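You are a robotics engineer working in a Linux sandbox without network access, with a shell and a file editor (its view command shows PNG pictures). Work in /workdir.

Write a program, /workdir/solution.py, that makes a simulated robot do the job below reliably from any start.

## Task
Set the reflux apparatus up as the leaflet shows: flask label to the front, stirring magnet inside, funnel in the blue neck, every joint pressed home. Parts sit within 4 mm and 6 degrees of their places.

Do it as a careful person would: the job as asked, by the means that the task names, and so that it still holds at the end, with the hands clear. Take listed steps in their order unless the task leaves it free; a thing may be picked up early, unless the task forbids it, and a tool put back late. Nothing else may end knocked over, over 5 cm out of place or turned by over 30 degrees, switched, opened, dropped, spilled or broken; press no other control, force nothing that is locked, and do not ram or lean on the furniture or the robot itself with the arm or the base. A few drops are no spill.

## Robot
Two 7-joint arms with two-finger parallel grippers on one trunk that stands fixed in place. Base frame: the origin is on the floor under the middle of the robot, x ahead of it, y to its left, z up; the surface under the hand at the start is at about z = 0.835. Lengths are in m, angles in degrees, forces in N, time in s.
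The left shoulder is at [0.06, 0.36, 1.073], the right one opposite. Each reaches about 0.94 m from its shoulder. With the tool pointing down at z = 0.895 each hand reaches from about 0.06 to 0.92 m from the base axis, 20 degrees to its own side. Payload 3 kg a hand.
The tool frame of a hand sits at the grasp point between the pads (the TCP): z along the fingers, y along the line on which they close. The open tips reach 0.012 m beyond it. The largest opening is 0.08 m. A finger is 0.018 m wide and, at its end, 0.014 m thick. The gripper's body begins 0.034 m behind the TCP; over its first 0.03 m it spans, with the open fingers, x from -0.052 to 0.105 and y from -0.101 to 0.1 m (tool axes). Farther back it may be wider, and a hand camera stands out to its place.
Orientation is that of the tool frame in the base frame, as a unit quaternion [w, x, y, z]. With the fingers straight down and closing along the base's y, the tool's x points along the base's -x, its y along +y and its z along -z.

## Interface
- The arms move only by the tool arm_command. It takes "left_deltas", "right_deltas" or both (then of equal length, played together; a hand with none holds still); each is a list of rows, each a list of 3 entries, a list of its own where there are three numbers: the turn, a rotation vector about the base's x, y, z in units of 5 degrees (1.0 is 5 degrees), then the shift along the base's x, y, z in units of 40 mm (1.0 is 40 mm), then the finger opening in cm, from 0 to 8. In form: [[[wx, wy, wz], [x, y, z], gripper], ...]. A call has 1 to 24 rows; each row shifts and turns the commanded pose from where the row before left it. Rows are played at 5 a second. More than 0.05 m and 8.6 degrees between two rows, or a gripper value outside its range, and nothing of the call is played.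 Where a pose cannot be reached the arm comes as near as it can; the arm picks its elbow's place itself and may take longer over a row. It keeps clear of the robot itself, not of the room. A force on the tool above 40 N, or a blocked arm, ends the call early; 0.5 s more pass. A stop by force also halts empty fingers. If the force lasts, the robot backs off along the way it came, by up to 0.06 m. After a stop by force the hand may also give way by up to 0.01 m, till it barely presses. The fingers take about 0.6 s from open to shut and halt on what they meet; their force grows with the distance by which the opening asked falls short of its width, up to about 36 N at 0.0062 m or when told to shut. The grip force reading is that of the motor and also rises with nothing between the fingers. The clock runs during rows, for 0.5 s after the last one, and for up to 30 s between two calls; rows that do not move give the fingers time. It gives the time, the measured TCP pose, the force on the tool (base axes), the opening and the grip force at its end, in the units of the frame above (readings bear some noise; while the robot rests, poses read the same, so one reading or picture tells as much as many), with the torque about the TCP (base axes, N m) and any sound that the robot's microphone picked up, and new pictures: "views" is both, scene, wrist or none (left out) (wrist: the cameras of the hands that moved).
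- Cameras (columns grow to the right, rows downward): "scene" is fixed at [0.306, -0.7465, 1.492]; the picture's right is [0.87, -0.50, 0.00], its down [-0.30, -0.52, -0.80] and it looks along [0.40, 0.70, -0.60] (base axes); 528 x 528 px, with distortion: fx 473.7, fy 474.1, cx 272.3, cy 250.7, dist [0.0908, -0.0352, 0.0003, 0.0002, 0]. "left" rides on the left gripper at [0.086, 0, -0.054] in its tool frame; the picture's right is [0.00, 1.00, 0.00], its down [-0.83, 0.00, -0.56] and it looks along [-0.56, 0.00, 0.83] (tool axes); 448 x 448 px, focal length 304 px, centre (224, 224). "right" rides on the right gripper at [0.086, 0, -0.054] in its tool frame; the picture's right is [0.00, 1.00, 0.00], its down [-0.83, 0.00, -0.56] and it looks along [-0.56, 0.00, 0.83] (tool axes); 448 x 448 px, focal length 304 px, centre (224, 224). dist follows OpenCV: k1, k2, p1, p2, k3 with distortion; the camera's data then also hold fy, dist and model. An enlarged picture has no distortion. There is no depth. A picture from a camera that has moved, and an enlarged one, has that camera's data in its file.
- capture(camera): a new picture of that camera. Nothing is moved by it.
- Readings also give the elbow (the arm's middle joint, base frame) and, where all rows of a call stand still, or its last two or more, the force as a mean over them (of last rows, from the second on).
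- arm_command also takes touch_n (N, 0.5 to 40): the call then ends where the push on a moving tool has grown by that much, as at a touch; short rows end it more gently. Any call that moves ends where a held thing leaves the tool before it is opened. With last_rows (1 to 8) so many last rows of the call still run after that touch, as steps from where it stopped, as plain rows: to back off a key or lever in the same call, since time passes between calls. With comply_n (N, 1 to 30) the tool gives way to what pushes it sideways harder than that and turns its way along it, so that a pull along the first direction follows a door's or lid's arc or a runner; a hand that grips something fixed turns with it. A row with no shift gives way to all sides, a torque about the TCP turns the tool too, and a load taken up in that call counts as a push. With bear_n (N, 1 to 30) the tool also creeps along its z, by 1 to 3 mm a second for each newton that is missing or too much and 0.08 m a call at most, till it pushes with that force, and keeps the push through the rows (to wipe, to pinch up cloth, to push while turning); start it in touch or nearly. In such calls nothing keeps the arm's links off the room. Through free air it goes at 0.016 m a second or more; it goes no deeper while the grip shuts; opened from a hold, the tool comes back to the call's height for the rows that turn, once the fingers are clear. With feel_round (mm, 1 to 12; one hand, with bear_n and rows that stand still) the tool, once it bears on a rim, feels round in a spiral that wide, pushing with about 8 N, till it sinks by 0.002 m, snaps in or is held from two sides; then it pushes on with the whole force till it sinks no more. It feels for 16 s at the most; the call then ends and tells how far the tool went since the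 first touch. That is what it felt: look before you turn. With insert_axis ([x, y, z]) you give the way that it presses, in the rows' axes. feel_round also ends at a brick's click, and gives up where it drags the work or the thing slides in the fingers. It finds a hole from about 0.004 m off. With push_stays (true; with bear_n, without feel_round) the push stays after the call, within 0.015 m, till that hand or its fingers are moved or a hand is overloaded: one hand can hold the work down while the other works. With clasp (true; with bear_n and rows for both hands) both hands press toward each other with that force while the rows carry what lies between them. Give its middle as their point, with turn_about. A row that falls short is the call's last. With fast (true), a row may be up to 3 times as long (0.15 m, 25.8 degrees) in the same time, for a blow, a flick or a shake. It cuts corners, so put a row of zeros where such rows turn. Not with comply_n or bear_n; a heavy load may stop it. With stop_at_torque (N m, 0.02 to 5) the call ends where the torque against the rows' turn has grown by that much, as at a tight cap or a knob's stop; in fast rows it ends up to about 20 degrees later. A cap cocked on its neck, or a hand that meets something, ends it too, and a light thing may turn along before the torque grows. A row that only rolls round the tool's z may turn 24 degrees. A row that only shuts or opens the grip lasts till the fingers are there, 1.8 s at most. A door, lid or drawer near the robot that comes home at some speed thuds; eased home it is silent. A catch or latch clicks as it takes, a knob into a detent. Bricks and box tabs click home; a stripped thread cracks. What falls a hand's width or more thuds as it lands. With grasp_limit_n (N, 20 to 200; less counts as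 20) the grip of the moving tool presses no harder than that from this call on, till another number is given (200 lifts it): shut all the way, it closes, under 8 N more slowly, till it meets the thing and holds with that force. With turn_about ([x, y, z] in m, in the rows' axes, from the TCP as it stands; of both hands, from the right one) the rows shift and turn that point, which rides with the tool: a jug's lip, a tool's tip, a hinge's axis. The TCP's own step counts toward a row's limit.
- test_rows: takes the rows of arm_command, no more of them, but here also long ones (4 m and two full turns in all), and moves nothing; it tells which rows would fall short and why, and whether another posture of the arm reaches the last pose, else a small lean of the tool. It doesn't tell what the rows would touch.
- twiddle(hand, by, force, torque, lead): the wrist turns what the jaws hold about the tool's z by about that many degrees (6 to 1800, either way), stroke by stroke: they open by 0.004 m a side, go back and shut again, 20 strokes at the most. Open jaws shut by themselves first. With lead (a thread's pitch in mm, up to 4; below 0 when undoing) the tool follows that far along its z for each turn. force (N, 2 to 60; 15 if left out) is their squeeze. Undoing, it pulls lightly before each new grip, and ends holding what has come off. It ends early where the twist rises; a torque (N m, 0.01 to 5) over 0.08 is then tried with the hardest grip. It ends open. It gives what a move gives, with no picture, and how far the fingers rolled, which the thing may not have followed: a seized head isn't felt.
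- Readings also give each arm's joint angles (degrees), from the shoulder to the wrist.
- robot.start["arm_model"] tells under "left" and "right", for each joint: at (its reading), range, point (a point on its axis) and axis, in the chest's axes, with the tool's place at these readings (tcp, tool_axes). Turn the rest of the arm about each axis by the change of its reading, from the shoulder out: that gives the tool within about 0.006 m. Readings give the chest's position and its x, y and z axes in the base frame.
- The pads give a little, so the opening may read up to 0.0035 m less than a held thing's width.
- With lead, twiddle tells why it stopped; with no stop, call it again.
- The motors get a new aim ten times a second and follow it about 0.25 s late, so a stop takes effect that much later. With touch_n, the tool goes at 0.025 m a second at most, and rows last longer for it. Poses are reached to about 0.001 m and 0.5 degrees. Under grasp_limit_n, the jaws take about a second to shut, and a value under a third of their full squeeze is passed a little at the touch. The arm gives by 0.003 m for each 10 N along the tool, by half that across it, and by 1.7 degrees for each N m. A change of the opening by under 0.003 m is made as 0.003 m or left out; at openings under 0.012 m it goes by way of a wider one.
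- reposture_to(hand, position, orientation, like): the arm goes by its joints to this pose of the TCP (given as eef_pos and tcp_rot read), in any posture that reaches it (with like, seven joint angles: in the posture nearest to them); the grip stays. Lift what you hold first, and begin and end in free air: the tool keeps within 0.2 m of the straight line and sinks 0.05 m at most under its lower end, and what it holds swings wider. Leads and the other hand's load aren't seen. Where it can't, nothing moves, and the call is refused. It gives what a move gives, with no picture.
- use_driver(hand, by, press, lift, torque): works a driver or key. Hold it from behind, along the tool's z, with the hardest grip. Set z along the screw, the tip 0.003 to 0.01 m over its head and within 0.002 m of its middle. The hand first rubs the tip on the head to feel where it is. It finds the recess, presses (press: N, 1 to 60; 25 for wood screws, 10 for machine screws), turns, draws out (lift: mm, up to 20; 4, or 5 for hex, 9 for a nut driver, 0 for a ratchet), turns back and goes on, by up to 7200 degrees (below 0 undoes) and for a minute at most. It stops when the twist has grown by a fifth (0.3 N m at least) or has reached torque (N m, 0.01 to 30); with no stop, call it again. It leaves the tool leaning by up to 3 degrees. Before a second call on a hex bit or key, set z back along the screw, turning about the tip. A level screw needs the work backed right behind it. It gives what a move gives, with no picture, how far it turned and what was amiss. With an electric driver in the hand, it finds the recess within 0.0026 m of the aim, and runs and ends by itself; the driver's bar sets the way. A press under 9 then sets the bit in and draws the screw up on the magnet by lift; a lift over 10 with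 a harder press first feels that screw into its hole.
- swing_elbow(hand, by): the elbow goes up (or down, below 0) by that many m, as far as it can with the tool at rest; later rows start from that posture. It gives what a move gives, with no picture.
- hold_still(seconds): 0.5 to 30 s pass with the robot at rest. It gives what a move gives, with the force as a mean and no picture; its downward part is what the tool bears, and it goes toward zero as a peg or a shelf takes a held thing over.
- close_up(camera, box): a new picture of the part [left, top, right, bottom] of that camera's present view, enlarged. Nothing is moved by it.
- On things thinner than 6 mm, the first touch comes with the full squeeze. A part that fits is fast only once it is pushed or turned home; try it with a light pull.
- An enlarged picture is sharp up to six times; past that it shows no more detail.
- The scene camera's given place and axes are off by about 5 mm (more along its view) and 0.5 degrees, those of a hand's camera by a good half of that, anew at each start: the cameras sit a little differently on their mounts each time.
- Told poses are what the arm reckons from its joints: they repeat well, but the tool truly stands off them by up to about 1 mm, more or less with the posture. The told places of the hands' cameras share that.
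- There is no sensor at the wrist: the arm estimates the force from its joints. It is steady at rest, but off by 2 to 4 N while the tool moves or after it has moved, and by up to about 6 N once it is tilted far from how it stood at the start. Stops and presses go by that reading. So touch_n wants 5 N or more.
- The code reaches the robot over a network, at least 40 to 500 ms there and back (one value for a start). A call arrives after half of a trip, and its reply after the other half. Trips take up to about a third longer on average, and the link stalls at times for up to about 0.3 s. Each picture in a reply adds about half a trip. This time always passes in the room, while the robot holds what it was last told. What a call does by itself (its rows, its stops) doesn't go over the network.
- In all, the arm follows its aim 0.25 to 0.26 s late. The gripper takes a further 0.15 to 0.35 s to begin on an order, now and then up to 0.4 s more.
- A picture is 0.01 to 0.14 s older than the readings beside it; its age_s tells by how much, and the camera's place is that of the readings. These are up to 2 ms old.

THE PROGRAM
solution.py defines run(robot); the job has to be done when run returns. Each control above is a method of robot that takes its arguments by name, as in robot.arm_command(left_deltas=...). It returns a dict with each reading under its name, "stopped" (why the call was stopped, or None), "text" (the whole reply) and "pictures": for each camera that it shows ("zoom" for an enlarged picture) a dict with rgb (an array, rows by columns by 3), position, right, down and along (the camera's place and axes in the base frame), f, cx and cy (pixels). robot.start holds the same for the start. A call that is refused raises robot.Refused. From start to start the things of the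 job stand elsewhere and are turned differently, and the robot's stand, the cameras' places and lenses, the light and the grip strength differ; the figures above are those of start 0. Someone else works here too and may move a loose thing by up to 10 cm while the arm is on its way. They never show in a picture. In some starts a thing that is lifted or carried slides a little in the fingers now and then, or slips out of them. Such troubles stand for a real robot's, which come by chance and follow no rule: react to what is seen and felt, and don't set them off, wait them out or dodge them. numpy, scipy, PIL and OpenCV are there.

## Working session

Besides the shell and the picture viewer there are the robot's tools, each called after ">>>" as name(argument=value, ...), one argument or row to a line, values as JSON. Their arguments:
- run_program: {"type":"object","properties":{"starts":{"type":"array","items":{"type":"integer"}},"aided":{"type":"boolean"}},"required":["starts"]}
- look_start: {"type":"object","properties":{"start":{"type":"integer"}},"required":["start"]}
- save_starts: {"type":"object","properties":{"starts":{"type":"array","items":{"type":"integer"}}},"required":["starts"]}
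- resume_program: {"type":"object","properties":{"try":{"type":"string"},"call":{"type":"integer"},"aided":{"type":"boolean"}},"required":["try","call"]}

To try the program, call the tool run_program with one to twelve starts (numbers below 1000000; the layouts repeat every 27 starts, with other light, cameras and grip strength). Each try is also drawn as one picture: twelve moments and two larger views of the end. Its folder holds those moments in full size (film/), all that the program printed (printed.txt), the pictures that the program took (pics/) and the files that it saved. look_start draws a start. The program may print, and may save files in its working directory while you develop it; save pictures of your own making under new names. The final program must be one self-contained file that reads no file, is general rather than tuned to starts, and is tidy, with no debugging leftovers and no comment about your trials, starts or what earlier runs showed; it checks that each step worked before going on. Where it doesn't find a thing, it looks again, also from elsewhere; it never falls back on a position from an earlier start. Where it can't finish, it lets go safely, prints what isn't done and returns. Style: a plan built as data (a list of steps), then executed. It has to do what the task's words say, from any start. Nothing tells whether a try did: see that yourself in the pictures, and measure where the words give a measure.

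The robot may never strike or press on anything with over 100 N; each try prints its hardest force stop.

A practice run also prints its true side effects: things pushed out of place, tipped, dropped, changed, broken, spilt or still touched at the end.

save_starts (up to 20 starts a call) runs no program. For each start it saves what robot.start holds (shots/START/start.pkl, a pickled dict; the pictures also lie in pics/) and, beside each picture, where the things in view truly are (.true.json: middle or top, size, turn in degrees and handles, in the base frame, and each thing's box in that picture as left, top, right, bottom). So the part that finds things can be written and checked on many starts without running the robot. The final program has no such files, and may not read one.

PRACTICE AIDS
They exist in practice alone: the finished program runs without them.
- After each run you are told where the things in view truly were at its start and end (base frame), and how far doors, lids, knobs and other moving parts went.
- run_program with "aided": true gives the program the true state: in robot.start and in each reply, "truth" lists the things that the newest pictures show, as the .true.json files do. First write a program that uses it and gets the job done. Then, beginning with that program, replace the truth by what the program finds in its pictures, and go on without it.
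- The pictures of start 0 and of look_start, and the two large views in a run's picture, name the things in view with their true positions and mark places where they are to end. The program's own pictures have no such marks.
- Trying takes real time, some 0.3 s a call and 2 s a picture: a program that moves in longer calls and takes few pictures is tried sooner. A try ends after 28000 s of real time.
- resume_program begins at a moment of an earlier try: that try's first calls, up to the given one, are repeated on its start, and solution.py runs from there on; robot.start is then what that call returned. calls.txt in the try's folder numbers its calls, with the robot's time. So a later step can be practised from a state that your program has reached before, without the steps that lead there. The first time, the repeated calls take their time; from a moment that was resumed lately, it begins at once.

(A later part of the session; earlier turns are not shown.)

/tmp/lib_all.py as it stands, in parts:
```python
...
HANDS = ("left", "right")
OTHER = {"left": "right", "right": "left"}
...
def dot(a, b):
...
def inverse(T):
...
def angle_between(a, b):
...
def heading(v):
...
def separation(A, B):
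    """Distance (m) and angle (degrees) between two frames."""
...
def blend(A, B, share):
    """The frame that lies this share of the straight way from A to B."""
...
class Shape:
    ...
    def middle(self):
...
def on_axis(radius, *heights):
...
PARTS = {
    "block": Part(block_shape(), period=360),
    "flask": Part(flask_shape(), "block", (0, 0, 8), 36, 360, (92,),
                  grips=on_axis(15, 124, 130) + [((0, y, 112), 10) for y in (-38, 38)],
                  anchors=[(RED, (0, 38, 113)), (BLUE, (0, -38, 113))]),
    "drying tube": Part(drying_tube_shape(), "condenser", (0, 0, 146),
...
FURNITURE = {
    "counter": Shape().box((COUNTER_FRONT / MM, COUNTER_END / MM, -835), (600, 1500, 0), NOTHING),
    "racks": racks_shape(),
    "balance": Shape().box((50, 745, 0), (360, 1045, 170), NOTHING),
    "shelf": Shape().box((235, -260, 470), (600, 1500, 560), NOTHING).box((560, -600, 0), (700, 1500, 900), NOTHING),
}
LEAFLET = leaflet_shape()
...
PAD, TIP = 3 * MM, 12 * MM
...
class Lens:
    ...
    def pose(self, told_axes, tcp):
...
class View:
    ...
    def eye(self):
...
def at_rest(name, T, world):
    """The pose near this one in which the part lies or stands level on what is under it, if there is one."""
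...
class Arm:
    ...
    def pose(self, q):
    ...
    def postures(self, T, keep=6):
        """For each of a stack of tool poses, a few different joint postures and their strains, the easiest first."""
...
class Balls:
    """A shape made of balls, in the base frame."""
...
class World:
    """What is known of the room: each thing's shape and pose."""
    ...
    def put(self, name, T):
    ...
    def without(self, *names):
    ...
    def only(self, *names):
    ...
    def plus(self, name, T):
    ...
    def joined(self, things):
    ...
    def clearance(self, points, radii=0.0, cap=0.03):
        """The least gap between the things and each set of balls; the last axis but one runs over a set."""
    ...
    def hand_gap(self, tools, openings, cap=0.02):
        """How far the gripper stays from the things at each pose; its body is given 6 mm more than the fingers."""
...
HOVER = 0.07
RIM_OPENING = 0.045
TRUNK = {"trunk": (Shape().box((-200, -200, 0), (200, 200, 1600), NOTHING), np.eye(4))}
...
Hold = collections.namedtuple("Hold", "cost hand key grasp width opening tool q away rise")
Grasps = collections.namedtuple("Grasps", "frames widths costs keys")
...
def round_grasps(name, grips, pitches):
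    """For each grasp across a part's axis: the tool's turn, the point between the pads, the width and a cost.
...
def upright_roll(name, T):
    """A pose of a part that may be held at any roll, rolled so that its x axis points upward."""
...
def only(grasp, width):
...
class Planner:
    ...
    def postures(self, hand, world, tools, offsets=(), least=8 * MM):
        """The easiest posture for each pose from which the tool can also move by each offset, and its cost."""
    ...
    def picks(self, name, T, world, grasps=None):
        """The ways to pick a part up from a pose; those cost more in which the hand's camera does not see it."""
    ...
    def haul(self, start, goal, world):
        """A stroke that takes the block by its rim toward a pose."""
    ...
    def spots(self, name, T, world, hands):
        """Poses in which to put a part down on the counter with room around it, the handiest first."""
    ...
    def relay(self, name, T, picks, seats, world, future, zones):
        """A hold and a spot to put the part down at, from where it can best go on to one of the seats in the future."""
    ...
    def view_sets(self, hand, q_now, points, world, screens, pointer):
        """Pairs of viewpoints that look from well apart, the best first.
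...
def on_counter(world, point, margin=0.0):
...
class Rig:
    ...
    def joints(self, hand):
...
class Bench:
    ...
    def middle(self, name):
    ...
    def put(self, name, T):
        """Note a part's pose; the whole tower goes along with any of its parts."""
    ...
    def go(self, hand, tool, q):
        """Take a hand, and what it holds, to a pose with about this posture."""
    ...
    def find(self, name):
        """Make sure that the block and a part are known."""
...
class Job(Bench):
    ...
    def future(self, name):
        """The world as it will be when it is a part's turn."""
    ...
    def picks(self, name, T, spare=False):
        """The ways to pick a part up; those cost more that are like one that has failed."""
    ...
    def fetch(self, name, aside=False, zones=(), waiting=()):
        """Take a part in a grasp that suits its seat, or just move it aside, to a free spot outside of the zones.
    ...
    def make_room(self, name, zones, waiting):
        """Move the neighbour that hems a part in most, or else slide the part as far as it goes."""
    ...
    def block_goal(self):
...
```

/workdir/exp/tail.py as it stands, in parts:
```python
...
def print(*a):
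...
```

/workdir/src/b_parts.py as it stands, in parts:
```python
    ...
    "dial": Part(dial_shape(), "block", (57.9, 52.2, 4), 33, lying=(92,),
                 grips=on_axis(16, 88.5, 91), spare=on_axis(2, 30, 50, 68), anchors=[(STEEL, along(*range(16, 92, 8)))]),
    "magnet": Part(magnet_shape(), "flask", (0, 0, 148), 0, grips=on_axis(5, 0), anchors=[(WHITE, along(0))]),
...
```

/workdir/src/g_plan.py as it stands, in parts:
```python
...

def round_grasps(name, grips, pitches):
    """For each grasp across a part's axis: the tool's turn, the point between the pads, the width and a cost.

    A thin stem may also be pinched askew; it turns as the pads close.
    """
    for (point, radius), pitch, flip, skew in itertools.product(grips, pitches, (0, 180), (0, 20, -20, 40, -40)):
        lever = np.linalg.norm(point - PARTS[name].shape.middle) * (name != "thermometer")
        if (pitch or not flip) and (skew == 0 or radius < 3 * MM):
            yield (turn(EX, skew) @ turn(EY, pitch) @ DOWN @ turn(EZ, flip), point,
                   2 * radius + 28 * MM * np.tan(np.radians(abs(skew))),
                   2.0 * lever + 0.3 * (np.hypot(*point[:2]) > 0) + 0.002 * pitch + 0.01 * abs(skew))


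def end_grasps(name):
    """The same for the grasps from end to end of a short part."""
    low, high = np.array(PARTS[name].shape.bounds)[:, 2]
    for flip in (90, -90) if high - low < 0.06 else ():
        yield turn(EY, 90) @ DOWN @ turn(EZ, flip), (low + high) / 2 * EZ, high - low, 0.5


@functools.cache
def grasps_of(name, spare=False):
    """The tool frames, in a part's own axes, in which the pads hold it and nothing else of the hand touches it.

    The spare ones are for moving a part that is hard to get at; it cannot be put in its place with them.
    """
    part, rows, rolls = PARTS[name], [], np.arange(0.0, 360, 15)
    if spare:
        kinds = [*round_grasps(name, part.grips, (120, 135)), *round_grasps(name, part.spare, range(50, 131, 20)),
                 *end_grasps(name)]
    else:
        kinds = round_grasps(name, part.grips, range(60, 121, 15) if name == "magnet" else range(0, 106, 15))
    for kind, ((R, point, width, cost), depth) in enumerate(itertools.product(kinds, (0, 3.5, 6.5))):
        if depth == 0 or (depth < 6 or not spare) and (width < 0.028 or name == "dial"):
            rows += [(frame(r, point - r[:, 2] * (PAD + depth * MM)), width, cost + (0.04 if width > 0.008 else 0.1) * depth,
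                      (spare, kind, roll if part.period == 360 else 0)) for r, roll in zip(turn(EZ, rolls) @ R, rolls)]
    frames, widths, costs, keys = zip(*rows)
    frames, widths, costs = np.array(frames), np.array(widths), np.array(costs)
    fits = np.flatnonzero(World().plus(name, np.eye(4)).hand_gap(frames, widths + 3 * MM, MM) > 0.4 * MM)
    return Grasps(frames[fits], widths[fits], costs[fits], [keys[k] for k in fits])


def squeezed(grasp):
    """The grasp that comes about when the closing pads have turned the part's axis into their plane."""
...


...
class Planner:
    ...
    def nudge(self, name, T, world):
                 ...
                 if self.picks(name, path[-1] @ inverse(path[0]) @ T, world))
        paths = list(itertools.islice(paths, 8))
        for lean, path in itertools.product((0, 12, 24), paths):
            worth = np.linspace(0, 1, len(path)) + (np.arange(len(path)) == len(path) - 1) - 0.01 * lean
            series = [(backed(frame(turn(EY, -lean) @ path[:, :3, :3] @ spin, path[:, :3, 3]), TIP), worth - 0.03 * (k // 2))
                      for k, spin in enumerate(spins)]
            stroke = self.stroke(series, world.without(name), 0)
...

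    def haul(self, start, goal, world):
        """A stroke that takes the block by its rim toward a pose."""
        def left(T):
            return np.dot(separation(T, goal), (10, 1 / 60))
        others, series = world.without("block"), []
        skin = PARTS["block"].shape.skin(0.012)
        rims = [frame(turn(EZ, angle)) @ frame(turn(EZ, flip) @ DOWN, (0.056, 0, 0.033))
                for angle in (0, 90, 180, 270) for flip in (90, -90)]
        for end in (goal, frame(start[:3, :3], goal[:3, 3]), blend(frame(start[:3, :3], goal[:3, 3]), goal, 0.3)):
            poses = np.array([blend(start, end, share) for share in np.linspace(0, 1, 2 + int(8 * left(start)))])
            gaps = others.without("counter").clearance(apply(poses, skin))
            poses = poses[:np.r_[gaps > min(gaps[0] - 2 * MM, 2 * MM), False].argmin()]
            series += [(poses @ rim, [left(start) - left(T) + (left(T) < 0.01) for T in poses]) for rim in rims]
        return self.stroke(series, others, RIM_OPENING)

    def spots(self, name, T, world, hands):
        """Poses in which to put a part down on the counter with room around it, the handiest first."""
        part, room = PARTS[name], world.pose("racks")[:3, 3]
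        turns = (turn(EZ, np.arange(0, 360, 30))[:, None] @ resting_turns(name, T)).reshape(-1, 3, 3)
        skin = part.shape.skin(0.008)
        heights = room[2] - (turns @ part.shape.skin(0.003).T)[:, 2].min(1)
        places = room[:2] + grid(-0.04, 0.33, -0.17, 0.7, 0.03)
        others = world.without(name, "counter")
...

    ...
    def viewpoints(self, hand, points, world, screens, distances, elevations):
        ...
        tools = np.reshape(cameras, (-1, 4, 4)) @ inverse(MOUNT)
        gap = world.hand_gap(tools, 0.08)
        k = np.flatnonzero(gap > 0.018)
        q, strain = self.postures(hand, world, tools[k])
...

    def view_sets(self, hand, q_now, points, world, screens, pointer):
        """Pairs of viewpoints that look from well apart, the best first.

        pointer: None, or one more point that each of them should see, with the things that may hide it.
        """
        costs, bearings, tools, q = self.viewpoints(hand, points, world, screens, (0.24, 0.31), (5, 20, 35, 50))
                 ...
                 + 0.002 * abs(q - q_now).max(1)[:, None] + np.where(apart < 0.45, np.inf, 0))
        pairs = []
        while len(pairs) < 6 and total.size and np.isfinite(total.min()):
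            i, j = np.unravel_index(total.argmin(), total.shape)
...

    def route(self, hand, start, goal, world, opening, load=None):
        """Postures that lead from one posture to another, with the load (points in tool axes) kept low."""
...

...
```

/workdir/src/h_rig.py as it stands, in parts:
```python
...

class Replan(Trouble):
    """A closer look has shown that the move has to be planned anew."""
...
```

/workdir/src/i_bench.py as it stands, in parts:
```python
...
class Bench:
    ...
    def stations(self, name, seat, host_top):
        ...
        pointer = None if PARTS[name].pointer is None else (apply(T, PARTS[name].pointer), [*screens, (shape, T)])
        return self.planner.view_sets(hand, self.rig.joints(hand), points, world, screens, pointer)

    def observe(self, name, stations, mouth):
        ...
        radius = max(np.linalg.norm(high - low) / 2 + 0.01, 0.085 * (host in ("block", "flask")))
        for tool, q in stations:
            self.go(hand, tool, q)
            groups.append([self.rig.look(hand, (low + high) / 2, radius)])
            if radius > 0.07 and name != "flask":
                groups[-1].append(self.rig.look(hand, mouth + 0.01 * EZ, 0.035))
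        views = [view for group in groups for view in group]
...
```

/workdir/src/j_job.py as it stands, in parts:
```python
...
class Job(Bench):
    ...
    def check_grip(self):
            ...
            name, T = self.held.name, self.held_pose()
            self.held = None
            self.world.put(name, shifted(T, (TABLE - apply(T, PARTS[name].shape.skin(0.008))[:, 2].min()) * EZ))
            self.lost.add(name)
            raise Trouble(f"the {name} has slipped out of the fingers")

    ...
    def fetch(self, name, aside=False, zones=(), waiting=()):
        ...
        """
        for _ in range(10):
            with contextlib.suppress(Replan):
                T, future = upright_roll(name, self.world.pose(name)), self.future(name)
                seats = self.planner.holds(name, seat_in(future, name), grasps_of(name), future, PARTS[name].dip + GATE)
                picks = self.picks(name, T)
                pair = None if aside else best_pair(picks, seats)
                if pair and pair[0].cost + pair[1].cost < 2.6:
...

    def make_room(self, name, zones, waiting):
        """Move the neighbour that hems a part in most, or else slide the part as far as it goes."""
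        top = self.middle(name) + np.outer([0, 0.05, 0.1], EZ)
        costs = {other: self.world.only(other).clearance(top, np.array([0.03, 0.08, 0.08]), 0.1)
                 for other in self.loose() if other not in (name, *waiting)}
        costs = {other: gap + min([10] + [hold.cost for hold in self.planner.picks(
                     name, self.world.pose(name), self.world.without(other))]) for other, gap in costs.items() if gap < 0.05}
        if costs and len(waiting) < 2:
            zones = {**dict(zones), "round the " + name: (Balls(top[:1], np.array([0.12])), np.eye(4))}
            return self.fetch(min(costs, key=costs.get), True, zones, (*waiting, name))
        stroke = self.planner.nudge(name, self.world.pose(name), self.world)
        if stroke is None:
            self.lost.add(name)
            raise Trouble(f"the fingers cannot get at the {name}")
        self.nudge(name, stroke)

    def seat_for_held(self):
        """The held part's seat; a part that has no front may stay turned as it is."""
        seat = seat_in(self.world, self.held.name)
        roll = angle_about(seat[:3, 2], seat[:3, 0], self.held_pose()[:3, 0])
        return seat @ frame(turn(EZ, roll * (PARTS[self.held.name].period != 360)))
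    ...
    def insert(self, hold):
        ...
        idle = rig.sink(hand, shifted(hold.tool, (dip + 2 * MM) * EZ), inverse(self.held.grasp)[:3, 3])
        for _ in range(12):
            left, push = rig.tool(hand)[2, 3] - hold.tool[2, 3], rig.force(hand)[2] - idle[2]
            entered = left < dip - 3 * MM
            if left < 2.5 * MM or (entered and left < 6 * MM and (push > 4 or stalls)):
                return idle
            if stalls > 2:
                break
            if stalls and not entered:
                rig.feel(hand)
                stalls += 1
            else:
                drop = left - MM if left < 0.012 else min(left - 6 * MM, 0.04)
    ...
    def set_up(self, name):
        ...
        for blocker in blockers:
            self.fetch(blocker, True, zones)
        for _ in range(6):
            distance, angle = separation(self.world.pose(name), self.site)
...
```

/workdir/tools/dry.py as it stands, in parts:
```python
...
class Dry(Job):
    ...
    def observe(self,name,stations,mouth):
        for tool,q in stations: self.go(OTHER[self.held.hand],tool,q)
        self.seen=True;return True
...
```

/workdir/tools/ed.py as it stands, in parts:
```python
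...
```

```bash
cd /workdir && python3 - <<'E'
exec(open('tools/ed.py').read())
sub('g_plan','''    def view_sets(self, hand, q_now, points, world, screens, pointer):
        """Pairs of viewpoints that look from well apart, the best first.

        pointer: None, or one more point that each of them should see, with the things that may hide it.
        """''','''    def view_sets(self, hand, q_now, points, world, screens, pointer, barred):
        """Pairs of viewpoints that look from well apart, the best first.

        pointer: None, or one more point that each of them should see, with the things that may hide it;
        barred: a list, which may grow meanwhile, of postures to which there is no way.
        """''')
between('g_plan','        pairs = []\n','    def route','''        for _ in range(12):
            for posture in barred:
                near = abs(q - posture).max(1) < 35
                total[near], total[:, near] = np.inf, np.inf
            if not np.isfinite(total).any():
                return
            i, j = np.unravel_index(total.argmin(), total.shape)
            yield [(tools[i], q[i]), (tools[j], q[j])]
            total[np.ix_(abs(q - q[i]).max(1) < 40, abs(q - q[j]).max(1) < 40)] = np.inf

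''')
sub('g_plan','gap = world.hand_gap(tools, 0.08)\n','gap = world.joined(TRUNK).hand_gap(tools, 0.08)\n')
sub('i_bench','''        return self.planner.view_sets(hand, self.rig.joints(hand), points, world, screens, pointer)''','''        self.barred = []
        return self.planner.view_sets(hand, self.rig.joints(hand), points, world, screens, pointer, self.barred)''')
sub('i_bench','''        self.held = None

    def loose''','''        self.held = None
        self.barred = []

    def loose''')
sub('i_bench','''        for tool, q in stations:
            self.go(hand, tool, q)
''','''        for tool, q in stations:
            self.barred.append(q)
            self.go(hand, tool, q)
            self.barred.pop()
''')
sub('tools/dry.py','for tool,q in stations: self.go(OTHER[self.held.hand],tool,q)','for tool,q in stations: self.barred.append(q);self.go(OTHER[self.held.hand],tool,q);self.barred.pop()')
E
export OMP_NUM_THREADS=1; (python3 -W ignore tools/dry.py -f g4 g5 g6 g7 g8 g9 g10 g11 r3 r4 r5 r6 r7 r8 r9 > /tmp/d1.txt 2>&1 &) ; cat > /tmp/t.py <<'E'
exec(open('/workdir/tools/dry.py').read())
ims=[]
for c in ('dry/g3_3.pkl','034_start8/sub_314.pkl','034_start4/sub_145.pkl','dry/r2_1.pkl'):
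    j,k=case(c);ims.append(topdown(j.world,k=600,label=c))
tile(ims,2)
E
python3 -W ignore /tmp/t.py
```

```text
(no output)
```

View /tmp/m.png

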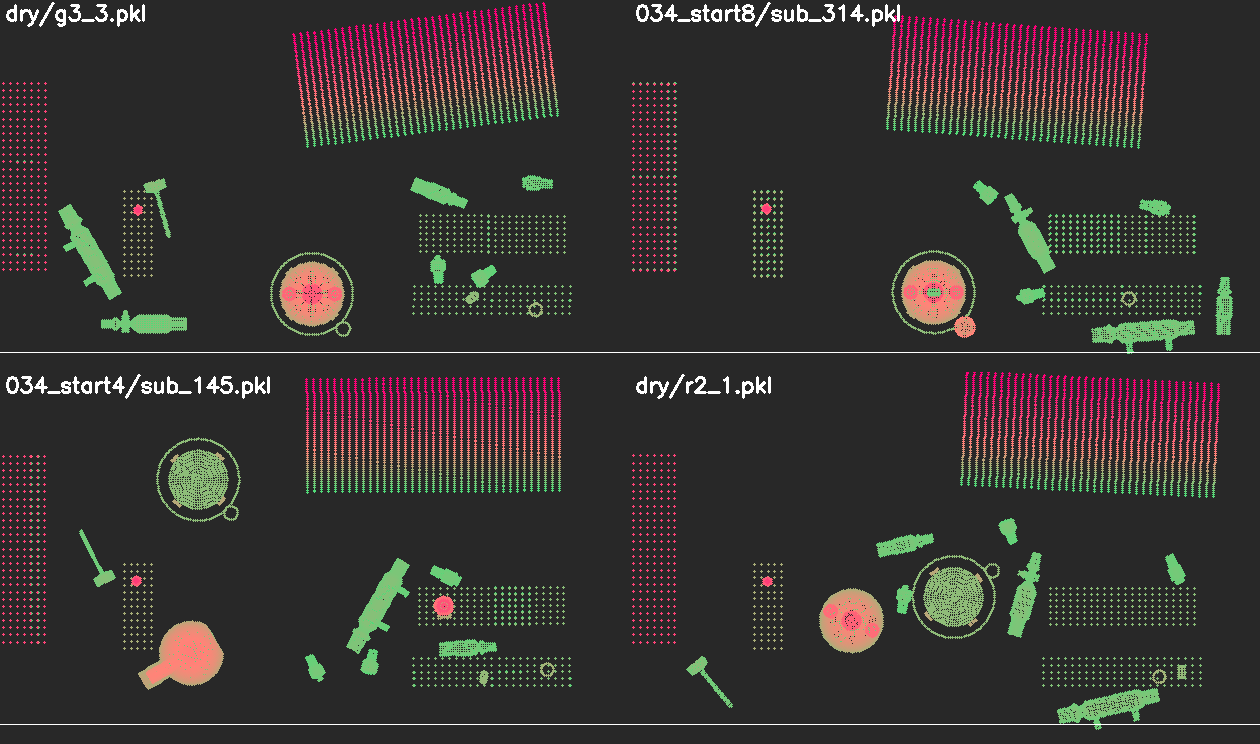

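```bash
cd /workdir && cp -r src src_bak_0640 && python3 - <<'E'
exec(open('tools/ed.py').read())
between('g_plan','def round_grasps','def squeezed','''def round_grasps(name, grips, pitches):
    """For each grasp across a part's axis: the tool's frame at a point of the part, that point, the width and a cost.

    A thin stem may also be pinched askew; it turns as the pads close.
    """
    for (point, radius), pitch, flip, skew in itertools.product(grips, pitches, (0, 180), (0, 20, -20, 40, -40)):
        lever = np.linalg.norm(point - PARTS[name].shape.middle) * (name != "thermometer")
        if (pitch or not flip) and (skew == 0 or radius < 3 * MM):
            yield (frame(turn(EX, skew) @ turn(EY, pitch) @ DOWN @ turn(EZ, flip)), point,
                   2 * radius + 28 * MM * np.tan(np.radians(abs(skew))),
                   2.0 * lever + 0.3 * (np.hypot(*point[:2]) > 0) + 0.002 * pitch + 0.01 * abs(skew))


def end_grasps(name):
    """The same for the grasps from end to end of a short part, and of the dial's head by its faces."""
    low, high = (82 * MM, 94 * MM) if name == "dial" else np.array(PARTS[name].shape.bounds)[:, 2]
    for flip, aside in itertools.product((90, -90), (0, 3.5, -3.5, 6, -6)) if high - low < 0.06 else ():
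        yield (frame(turn(EY, 90) @ DOWN @ turn(EZ, flip)) @ frame(p=np.multiply((aside, 0, -12 * (name == "dial")), MM)),
               (low + high) / 2 * EZ, high - low, 0.5 + 0.06 * abs(aside))


@functools.cache
def grasps_of(name, spare=False):
    """The tool frames, in a part's own axes, in which the pads hold it and nothing else of the hand touches it.

    The spare ones are for moving a part that is hard to get at; it cannot be put in its place with them.
    """
    part, rows, rolls = PARTS[name], [], np.arange(0.0, 360, 7.5 if spare else 15)
    if spare:
        kinds = [*round_grasps(name, part.grips, (120, 135)), *round_grasps(name, part.spare, range(50, 131, 20)),
                 *end_grasps(name)]
    else:
        kinds = round_grasps(name, part.grips, range(60, 121, 15) if name == "magnet" else range(0, 106, 15))
    for kind, ((tool, point, width, cost), depth) in enumerate(itertools.product(kinds, (0, 3.5, 6.5))):
        if depth == 0 or (depth < 6 or not spare) and (width < 0.028 or name == "dial"):
            rows += [(frame(turn(EZ, roll), point) @ backed(tool, PAD + depth * MM), width,
                      cost + (0.04 if width > 0.008 else 0.1) * depth, (spare, kind, roll if part.period == 360 else 0))
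                     for roll in rolls]
    frames, widths, costs, keys = zip(*rows)
    frames, widths, costs = np.array(frames), np.array(widths), np.array(costs)
    fits = np.flatnonzero(World().plus(name, np.eye(4)).hand_gap(frames, widths + 3 * MM, MM) > 0.4 * MM)
    return Grasps(frames[fits], widths[fits], costs[fits], [keys[k] for k in fits])


''')
sub('b_parts','spare=on_axis(2, 30, 50, 68)','spare=on_axis(2, 14, 32, 50, 68)')
E
grep -n "def backed" -A4 src/a_geom.py; cat > tools/hug.py <<'E'
# hug.py NAME N : how parts that hug the racks can be got at
exec(open('/workdir/tools/dry.py').read())
def hugging(n,rng):
    room=np.array([.625+rng.choice([-.05,0,0,.05]),-.29-rng.choice([0,0,.05,.1,.15,.2]),TABLE])
    W=World({k:(sh,frame(p=room)) for k,sh in FURNITURE.items()})
    W.things['leaflet']=(LEAFLET,frame(turn(EZ,rng.uniform(-7,7)),room+(rng.uniform(.34,.41),rng.uniform(.04,.18),0)))
    P=PARTS[n];x0,x1,y0,y1=(-.02,.24,.5,.69) if n in('dial','flask') else (-.06,.2,-.15,.2)
    while True:
        h=rng.uniform(0,360) if rng.random()<.5 else rng.choice([0,180] if n=='dial' else [90,270])+rng.normal()*8
        R=turn(EZ,h)@turn(EY,P.lying[0])@turn(EZ,rng.uniform(0,360) if n=='flask' else rng.choice([90,-90]))
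        T=frame(R,room+(rng.uniform(x0,x1),rng.uniform(y0,y1),0)-(R@(P.shape.middle*EZ))*(1,1,0));sk=apply(T,P.shape.skin(.003));T=shifted(T,(TABLE-sk[:,2].min())*EZ)
        if 0<W.without('counter').clearance(apply(T,P.shape.skin(.003)))<.004 and on_counter(W,apply(T,P.shape.middle),.02): W.put(n,T);return W
if sys.argv[0].endswith('hug.py'):
  for n in sys.argv[2:]:
    j,_=case('g0');out=collections.Counter();bad=[];t0=time.time();n=n.replace('_',' ')
    for s in range(int(sys.argv[1])):
        j.world=hugging(n,np.random.default_rng(s));T=upright_roll(n,j.world.pose(n))
        if j.picks(n,T): r='pick'
        elif (p:=j.picks(n,T,True)): r='spare' if p[0].cost<1.6 else 'spare-hard'
        else:
            st=j.planner.nudge(n,T,j.world);r='none' if st is None else 'nudge' if st.worth>1 else 'weak'
        out[r]+=1
        if r in('none','weak'): bad.append(s)
    print(n,dict(out),bad,'%.0fs'%(time.time()-t0),flush=True)
E
OMP_NUM_THREADS=1 timeout 560 python3 -W ignore tools/hug.py 40 adaptor stopper bung dial drying_tube; cat /tmp/d1.txt
```

```text
69:def backed(T, distance):
70-    """A tool frame drawn back along its fingers."""
71-    return shifted(T, -distance * T[..., :3, 2])
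72-
73-
adaptor {'pick': 13, 'nudge': 11, 'spare': 12, 'spare-hard': 4} [] 35s
stopper {'nudge': 25, 'pick': 11, 'weak': 2, 'none': 2} [12, 18, 35, 38] 105s
bung {'none': 3, 'pick': 17, 'nudge': 13, 'weak': 3, 'spare': 4} [0, 1, 5, 8, 19, 37] 85s
dial {'weak': 1, 'spare': 26, 'pick': 12, 'none': 1} [0, 26] 59s
drying tube {'nudge': 16, 'pick': 17, 'spare': 7} [] 38s
g4 FAIL at block 49s | take flas l49/0.2 put take cond r1/0.2 put !Trouble the block cannot be moved !Trouble the block cannot be moved !Trouble the block cannot be moved
g5 OK 99s | take dial l3/0.8S put take bung l13/0.9 put dragr1 61mm1d | take flas l23/0.6 put take flas r63/0.2 >r30/0.0 | take dial l13/0.3 put take dial r17/0.2 >r75/0.0 | magn r1/1.1>r10/0.1 | adap r30/0.4>r60/0.2 | slee r14/0.4>r15/0.1 | ther l14/0.0>l15/0.0 | funn l48/0.1>l60/0.0 | stop r2/0.3>r75/0.1 | cond l45/0.3>l45/0.0 | dryi l14/0.4>l105/0.0 | bung r0/0.3>r90/0.2 |
g6 OK 87s | take flas l63/0.2 put dragl0 87mm95d | flas r63/0.2>r30/0.0 | take dial r18/1.0S put take dial r20/0.8 >r105/0.0 | magn r1/1.1>r0/0.0 | take adap r0/0.7S put take adap r0/0.4 >r90/0.2 | slee r1/0.3>r0/0.1 | ther l14/0.0>l15/0.0 | funn r0/0.1>r0/0.0 | stop r13/0.2>r60/0.2 | cond r7/0.5>r90/0.0 | dryi r15/0.4>r75/0.0 | bung r2/0.2>r75/0.2 |
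g7 FAIL at magnet 95s | take flas l14/0.6 put take funn r8/1.0 put dragr0 106mm0d | flas l0/0.1>l0/0.0 | dial l15/0.8>l90/0.0 | take slee r1/0.4 put take dryi r1/0.4 put !Trouble the fingers cannot get at the magnet !Trouble the fingers cannot get at the magnet !Trouble the fingers cannot get at the magnet
```

```bash
cd /workdir && cat /tmp/d1.txt | cut -c1-420 | tail -n +5; cat > /tmp/t.py <<'E'
exec(open('/workdir/tools/dry.py').read())
j,k=case('dry/g7_4.pkl');T=j.world.pose('magnet');print(T[:3,3]-j.world.pose('racks')[:3,3],T[:3,2],j.world.pose('racks')[:3,3],TABLE)
j,k=case('dry/r2_1.pkl');site,zones,bl=j.block_goal();print(site[:3,3],bl);j.site=site
for n in bl:
    T=upright_roll(n,j.world.pose(n));p=j.picks(n,T) or j.picks(n,T,True);print(n,len(p),p and hd(p[0]),len(j.planner.spots(n,T,j.world.joined(zones),HANDS)))
    if p: print('  ',j.planner.relay(n,T,p,[],j.world,j.future(n),zones)[0])
E
OMP_NUM_THREADS=1 python3 -W ignore /tmp/t.py
```

```text
[-0.    -0.1    0.032] [ 0.004 -1.    -0.013] [ 0.626 -0.29   0.835] 0.835
[0.685 0.01  0.835] ['stopper', 'bung']
stopper 0 [] 48
bung 0 [] 48
```

```bash
cd /workdir && cat > /tmp/t.py <<'E'
exec(open('/workdir/tools/dry.py').read())
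j,k=case('dry/r2_1.pkl')
for n in ('stopper','bung'):
  T=upright_roll(n,j.world.pose(n));print(n,j.middle(n),T[:3,2])
  for wo in ([],['block'],['leaflet'],['shelf'],['funnel'],['flask'],['block','funnel'],['leaflet','shelf','block','funnel']):
    p=j.planner.picks(n,T,j.world.without(*wo));print('  ',wo,len(p),p and hd(p[0]))
E
OMP_NUM_THREADS=1 python3 -W ignore /tmp/t.py; cat /tmp/d1.txt | cut -c1-420 | tail -n +5
```

```text
stopper [ 0.908 -0.103  0.846] [0.904 0.311 0.292]
   [] 0 []
   ['block'] 3 r32/1.2
   ['leaflet'] 0 []
   ['shelf'] 0 []
   ['funnel'] 0 []
   ['flask'] 0 []
   ['block', 'funnel'] 3 r32/0.7
   ['leaflet', 'shelf', 'block', 'funnel'] 3 r32/0.7
bung [0.797 0.074 0.845] [ 0.962 -0.156  0.225]
   [] 0 []
   ['block'] 0 []
   ['leaflet'] 0 []
   ['shelf'] 0 []
   ['funnel'] 0 []
   ['flask'] 0 []
   ['block', 'funnel'] 0 []
   ['leaflet', 'shelf', 'block', 'funnel'] 0 []
g8 FAIL at magnet 152s | take stop r13/1.2 put take bung l2/1.2 put nudge funn 2.0 40mm30d take funn r18/1.2 put take dryi r15/0.5 put dragl1 51mm62d | flas l0/0.1>l0/0.0 | dial l17/0.3>l75/0.0 | take cond l21/1.0S put take slee r2/0.3 put take stop r0/0.3 put !Trouble the fingers cannot get at the magnet !Trouble the fingers cannot get at the magnet !Trouble the fingers cannot get at the magnet
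```

```bash
cd /workdir && cat > /tmp/t.py <<'E'
exec(open('/workdir/tools/hug.py').read())
ims=[]
for n,ss in (('stopper',[12,18,35,38]),('bung',[0,1,5,8,19,37]),('dial',[0,26])):
    for s in ss:
        W=hugging(n,np.random.default_rng(s));im=topdown(W,k=1100,label='');m=apply(W.pose(n),PARTS[n].shape.middle)-W.pose('racks')[:3,3]
        u,v=int((.82-m[1])*1100),int((.5-m[0])*1100);im=np.pad(im,((150,150),(150,150),(0,0)))[v:v+300,u:u+300].copy();cv2.putText(im,'%s %d x%.2f'%(n,s,W.pose(n)[0,3]),(5,15),0,.5,(255,255,255),1);ims.append(im)
tile(ims,4)
E
OMP_NUM_THREADS=1 python3 -W ignore /tmp/t.py
```

```text
(no output)
```

View /tmp/m.png

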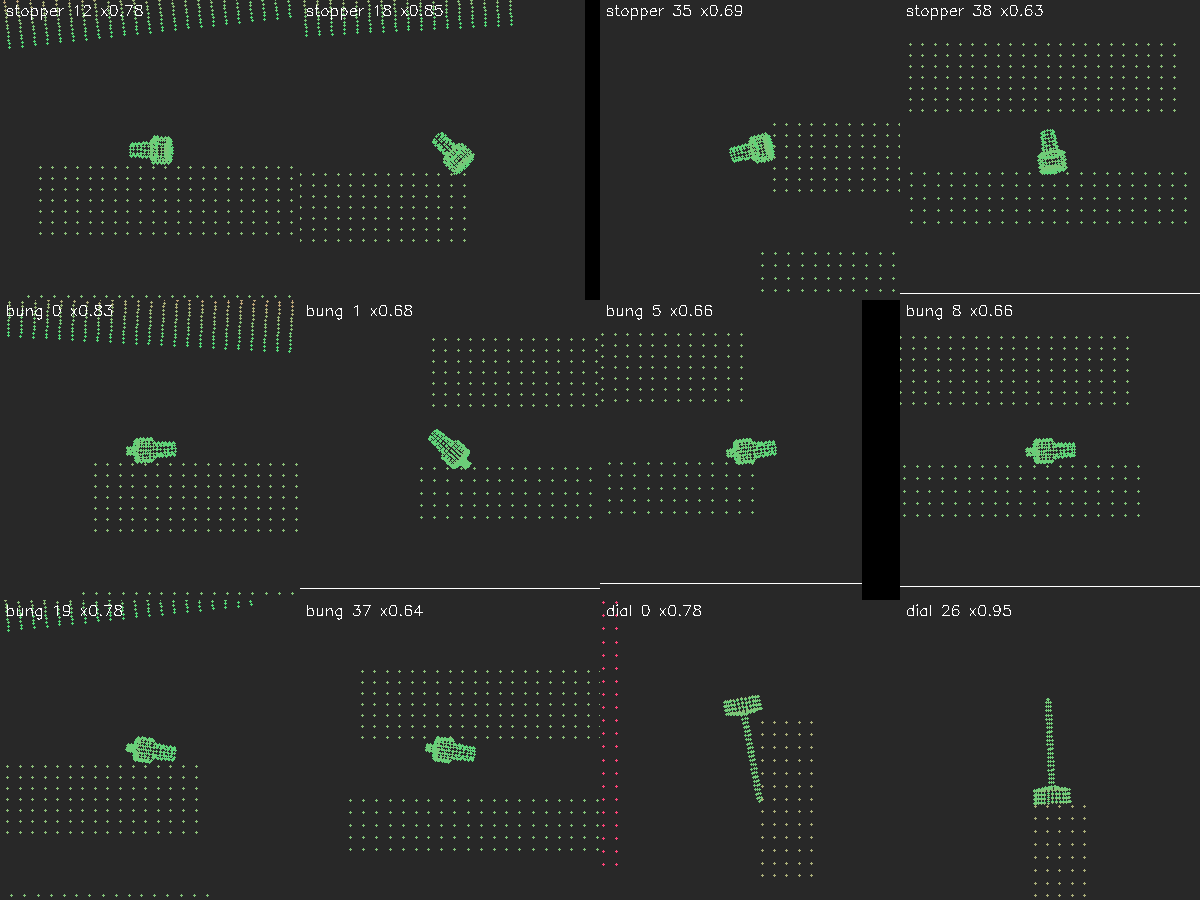

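```bash
cd /workdir && pkill -f dry.py; python3 - <<'E'
exec(open('tools/ed.py').read())
between('g_plan','def end_grasps','@functools.cache\ndef grasps_of','''def end_grasps(name):
    """The same for the grasps from end to end of a short part, and of the dial's head by its faces."""
    part = PARTS[name]
    low, high = (82 * MM, 94 * MM) if name == "dial" else np.array(part.shape.bounds)[:, 2]
    for flip, aside, pitch in itertools.product((90, -90), (0, 3.5, -3.5, 6, -6), part.lying) if high - low < 0.06 else ():
        offset = frame(p=np.multiply((aside, 0, -12 * (name == "dial")), MM))
        yield (frame(turn(EY, pitch) @ DOWN @ turn(EZ, flip)) @ offset, (low + high) / 2 * EZ,
               high - low + 0.25 * abs(90 - pitch) * MM, 0.5 + 0.06 * abs(aside))


''')
sub('g_plan','''        paths = list(itertools.islice(paths, 8))
        for lean, path in itertools.product((0, 12, 24), paths):
''','''        paths = list(itertools.islice(paths, 8))
        asides = frame(p=np.vstack([np.zeros(3), turn(EZ, np.arange(0, 360, 45)) @ EX * 3.5 * MM]))
        for lean, path in itertools.product((0, 12, 24), paths):
            path = path @ asides[world.without(name, "counter").clearance((path[0] @ asides)[:, None, :3, 3], cap=0.014).argmax()]
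''')
between('g_plan','    def haul','    def spots','''    def haul(self, start, goal, world):
        """A stroke that takes the block by its rim toward a pose; where it is far, the hand leans along the rim."""
        def left(T):
            return np.dot(separation(T, goal), (10, 1 / 60))
        others, ways, best = world.without("block"), [], None
        skin = PARTS["block"].shape.skin(0.012)
        for end in (goal, frame(start[:3, :3], goal[:3, 3]), blend(frame(start[:3, :3], goal[:3, 3]), goal, 0.3)):
            poses = np.array([blend(start, end, share) for share in np.linspace(0, 1, 2 + int(8 * left(start)))])
            gaps = others.without("counter").clearance(apply(poses, skin))
            ways.append(poses[:np.r_[gaps > min(gaps[0] - 2 * MM, 2 * MM), False].argmin()])
        for leans in ((0,), (20, -20), (35, -35)):
            rims = [frame(turn(EZ, angle)) @ frame(turn(EZ, flip) @ DOWN @ turn(EY, lean), (0.056, 0, 0.033))
                    for angle in (0, 90, 180, 270) for flip in (90, -90) for lean in leans]
            stroke = self.stroke([(poses @ rim, [left(start) - left(T) + (left(T) < 0.01) for T in poses])
                                  for poses in ways for rim in rims], others, RIM_OPENING)
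            if stroke and (best is None or stroke.worth > best.worth):
                best = stroke
            if best and best.worth > 0.3:
                break
        return best

''')
sub('h_rig','''class Replan(Trouble):''','''class Hemmed(Trouble):
    """The fingers cannot get at a part."""


class Replan(Trouble):''')
between('j_job','        for _ in range(10):\n            with contextlib.suppress(Replan):\n                T, future','                seats =','''        for _ in range(10):
            with contextlib.suppress(Replan):
                if (rest := at_rest(name, self.world.pose(name), self.world)) is not None:
                    self.world.put(name, rest)
                T, future = upright_roll(name, self.world.pose(name)), self.future(name)
''')
between('j_job','    def make_room','    def seat_for_held','''    def make_room(self, name, zones, waiting):
        """Move the neighbour that hems a part in most, or else slide the part as far as it goes."""
        def ease(world):
            return min(hold.cost for spare in (False, True)
                       for hold in [*self.planner.picks(name, T, world, grasps_of(name, spare)), Hold(10, *[None] * 9)])
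        T, top = self.world.pose(name), self.middle(name) + np.outer([0, 0.05, 0.1], EZ)
        gaps = {other: self.world.only(other).clearance(top, np.array([0.03, 0.08, 0.08]), 0.1)
                for other in self.loose() if other not in (name, *waiting)}
        near = [other for other in gaps if gaps[other] < 0.05]
        stroke = self.planner.nudge(name, T, self.world)
        if near and len(waiting) < 2 and (stroke is None or ease(self.world.without(*near)) < 10):
            zones = {**dict(zones), "round the " + name: (Balls(top[:1], np.array([0.12])), np.eye(4))}
            worst = min(near, key=lambda other: gaps[other] + ease(self.world.without(other)))
            return self.fetch(worst, True, zones, (*waiting, name))
        if stroke is None:
            self.lost.add(name)
            raise Hemmed(f"the fingers cannot get at the {name}")
        self.nudge(name, stroke)

''')
sub('j_job','''            self.fetch(blocker, True, zones)
''','''            with contextlib.suppress(Hemmed):
                self.fetch(blocker, True, zones)
        self.find(name)
''')
E
export OMP_NUM_THREADS=1; (timeout 560 python3 -W ignore tools/dry.py -f dry/g4_1.pkl dry/g3_3.pkl 034_start8/ck_284.pkl dry/g7_4.pkl r2  > /tmp/d1.txt 2>&1 &) ; timeout 560 python3 -W ignore tools/hug.py 40 stopper bung funnel condenser flask; cat /tmp/d1.txt
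```

```text
stopper {'nudge': 12, 'spare': 13, 'spare-hard': 4, 'pick': 11} [] 46s
bung {'spare': 14, 'nudge': 6, 'pick': 17, 'spare-hard': 3} [] 26s
funnel {'pick': 22, 'spare': 6, 'nudge': 12} [] 40s
condenser {'pick': 35, 'none': 1, 'nudge': 2, 'spare': 2} [10] 17s
flask {'pick': 35, 'none': 3, 'nudge': 1, 'weak': 1} [2, 10, 13, 29] 29s
dry/g4_1.pkl FAIL at block 65s | take flas l49/0.2 put take cond r1/0.2 put !Trouble the block cannot be moved !Trouble the block cannot be moved !Trouble the block cannot be moved
dry/g3_3.pkl OK 78s | take dial l23/1.3S put take dial l13/0.3 >l105/0.0 | magn r0/1.0>r0/0.0 | take adap r8/1.3S put take adap r0/0.3 >r90/0.2 | slee r0/0.3>r0/0.1 | ther l16/0.0>l15/0.0 | funn r45/0.7>r45/0.0 | nudge stop 1.9 9mm60d take stop r2/0.3 >r75/0.3 | cond r45/1.3>r45/0.0 | dryi r15/0.9>r105/0.0 | bung r2/0.3>r75/0.4 |
```

```bash
cd /workdir && cat > /tmp/t.py <<'E'
exec(open('/workdir/tools/dry.py').read())
j,k=case('034_start4/sub_145.pkl');T=j.world.pose('block');print(T[:3,3],heading(T[:3,0]));W=j.world.without('block')
for ang in (0,90,180,270):
  for flip in (90,-90):
    row=''
    for lean in (0,20,-20,35,-35,50,-50):
        tool=T@frame(turn(EZ,ang))@frame(turn(EZ,flip)@DOWN@turn(EY,lean),(0.056,0,0.033))
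        g=W.hand_gap(np.array([tool,backed(tool,HOVER)]),RIM_OPENING,.004).min()
        c=[j.planner.postures('left',w,tool[None],[-HOVER*tool[:3,2]])[1][0] for w in (W,World())]
        row+=' | %d g%.0f %.1f %.1f'%(lean,g*1e3,*c)
    print(ang,flip,tool[:2,3],row)
E
OMP_NUM_THREADS=1 python3 -W ignore /tmp/t.py; cat /tmp/d1.txt | tail -n +3
```

```text
[0.945 0.099 0.833] -177.50499666037203
0 90 [0.889 0.096]  | 0 g4 inf inf | 20 g4 inf inf | -20 g4 inf inf | 35 g4 inf inf | -35 g-4 inf inf | 50 g4 inf inf | -50 g-28 inf inf
0 -90 [0.889 0.096]  | 0 g4 inf inf | 20 g4 inf inf | -20 g4 inf inf | 35 g-4 inf inf | -35 g2 inf inf | 50 g-5 inf inf | -50 g-29 inf inf
90 90 [0.948 0.043]  | 0 g4 inf inf | 20 g4 inf inf | -20 g4 inf inf | 35 g4 inf inf | -35 g2 inf inf | 50 g-8 inf inf | -50 g-29 inf inf
90 -90 [0.948 0.043]  | 0 g4 inf inf | 20 g4 inf inf | -20 g4 inf inf | 35 g4 inf inf | -35 g2 inf inf | 50 g4 inf inf | -50 g-36 inf inf
180 90 [1.001 0.101]  | 0 g4 inf inf | 20 g4 inf inf | -20 g4 inf inf | 35 g4 inf inf | -35 g-4 inf inf | 50 g4 inf inf | -50 g-29 inf inf
180 -90 [1.001 0.101]  | 0 g4 inf inf | 20 g4 inf inf | -20 g4 inf inf | 35 g4 inf inf | -35 g2 inf inf | 50 g-8 inf inf | -50 g-28 inf inf
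270 90 [0.943 0.154]  | 0 g4 inf inf | 20 g4 inf inf | -20 g4 inf inf | 35 g4 inf inf | -35 g2 inf inf | 50 g-9 inf 0.2 | -50 g-31 inf inf
270 -90 [0.943 0.154]  | 0 g4 inf inf | 20 g4 inf inf | -20 g4 inf inf | 35 g4 inf inf | -35 g2 inf inf | 50 g-31 inf inf | -50 g-29 inf 0.2
```

```bash
cd /workdir && python3 - <<'E'
exec(open('tools/ed.py').read())
between('g_plan','        for leans in ((0,), (20','            stroke = self.stroke([(poses @ rim','''        for lean, step in ((0, 90), (15, 30), (28, 30), (40, 30)):
            tools = start @ frame(turn(EZ, np.arange(0, 360, step)))[:, None] @ frame(turn(EZ, [90, -90]) @ DOWN, (0.056, 0, 0.033))
            rims = inverse(start) @ frame(turn(EY, -lean) @ tools[..., :3, :3], tools[..., :3, 3]).reshape(-1, 4, 4)
            rims = rims[World().plus("block", np.eye(4)).hand_gap(rims, RIM_OPENING) > 1.5 * MM]
''')
sub('g_plan','the hand leans along the rim','the hand leans forward')
E
cat > /tmp/t.py <<'E'
exec(open('/workdir/tools/dry.py').read())
j,k=case('034_start4/sub_145.pkl');T=j.world.pose('block');site=j.block_goal()[0]
for i in range(3):
    t0=time.time();s=j.planner.haul(j.world.pose('block'),site,j.world)
    if s is None: print(None);break
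    print(s.hand,s.worth,angle_between(s.tools[0][:3,2],-EZ),s.tools[0][:3,3],s.tools[0][:3,1],separation(s.tools[0],s.tools[-1]),s.q,time.time()-t0)
    j.world.put('block',s.tools[-1]@inverse(s.tools[0])@j.world.pose('block'))
    if separation(j.world.pose('block'),site)[0]<.01: break
E
OMP_NUM_THREADS=1 python3 -W ignore /tmp/t.py; cat /tmp/d1.txt | tail -n +3
```

```text
None
```

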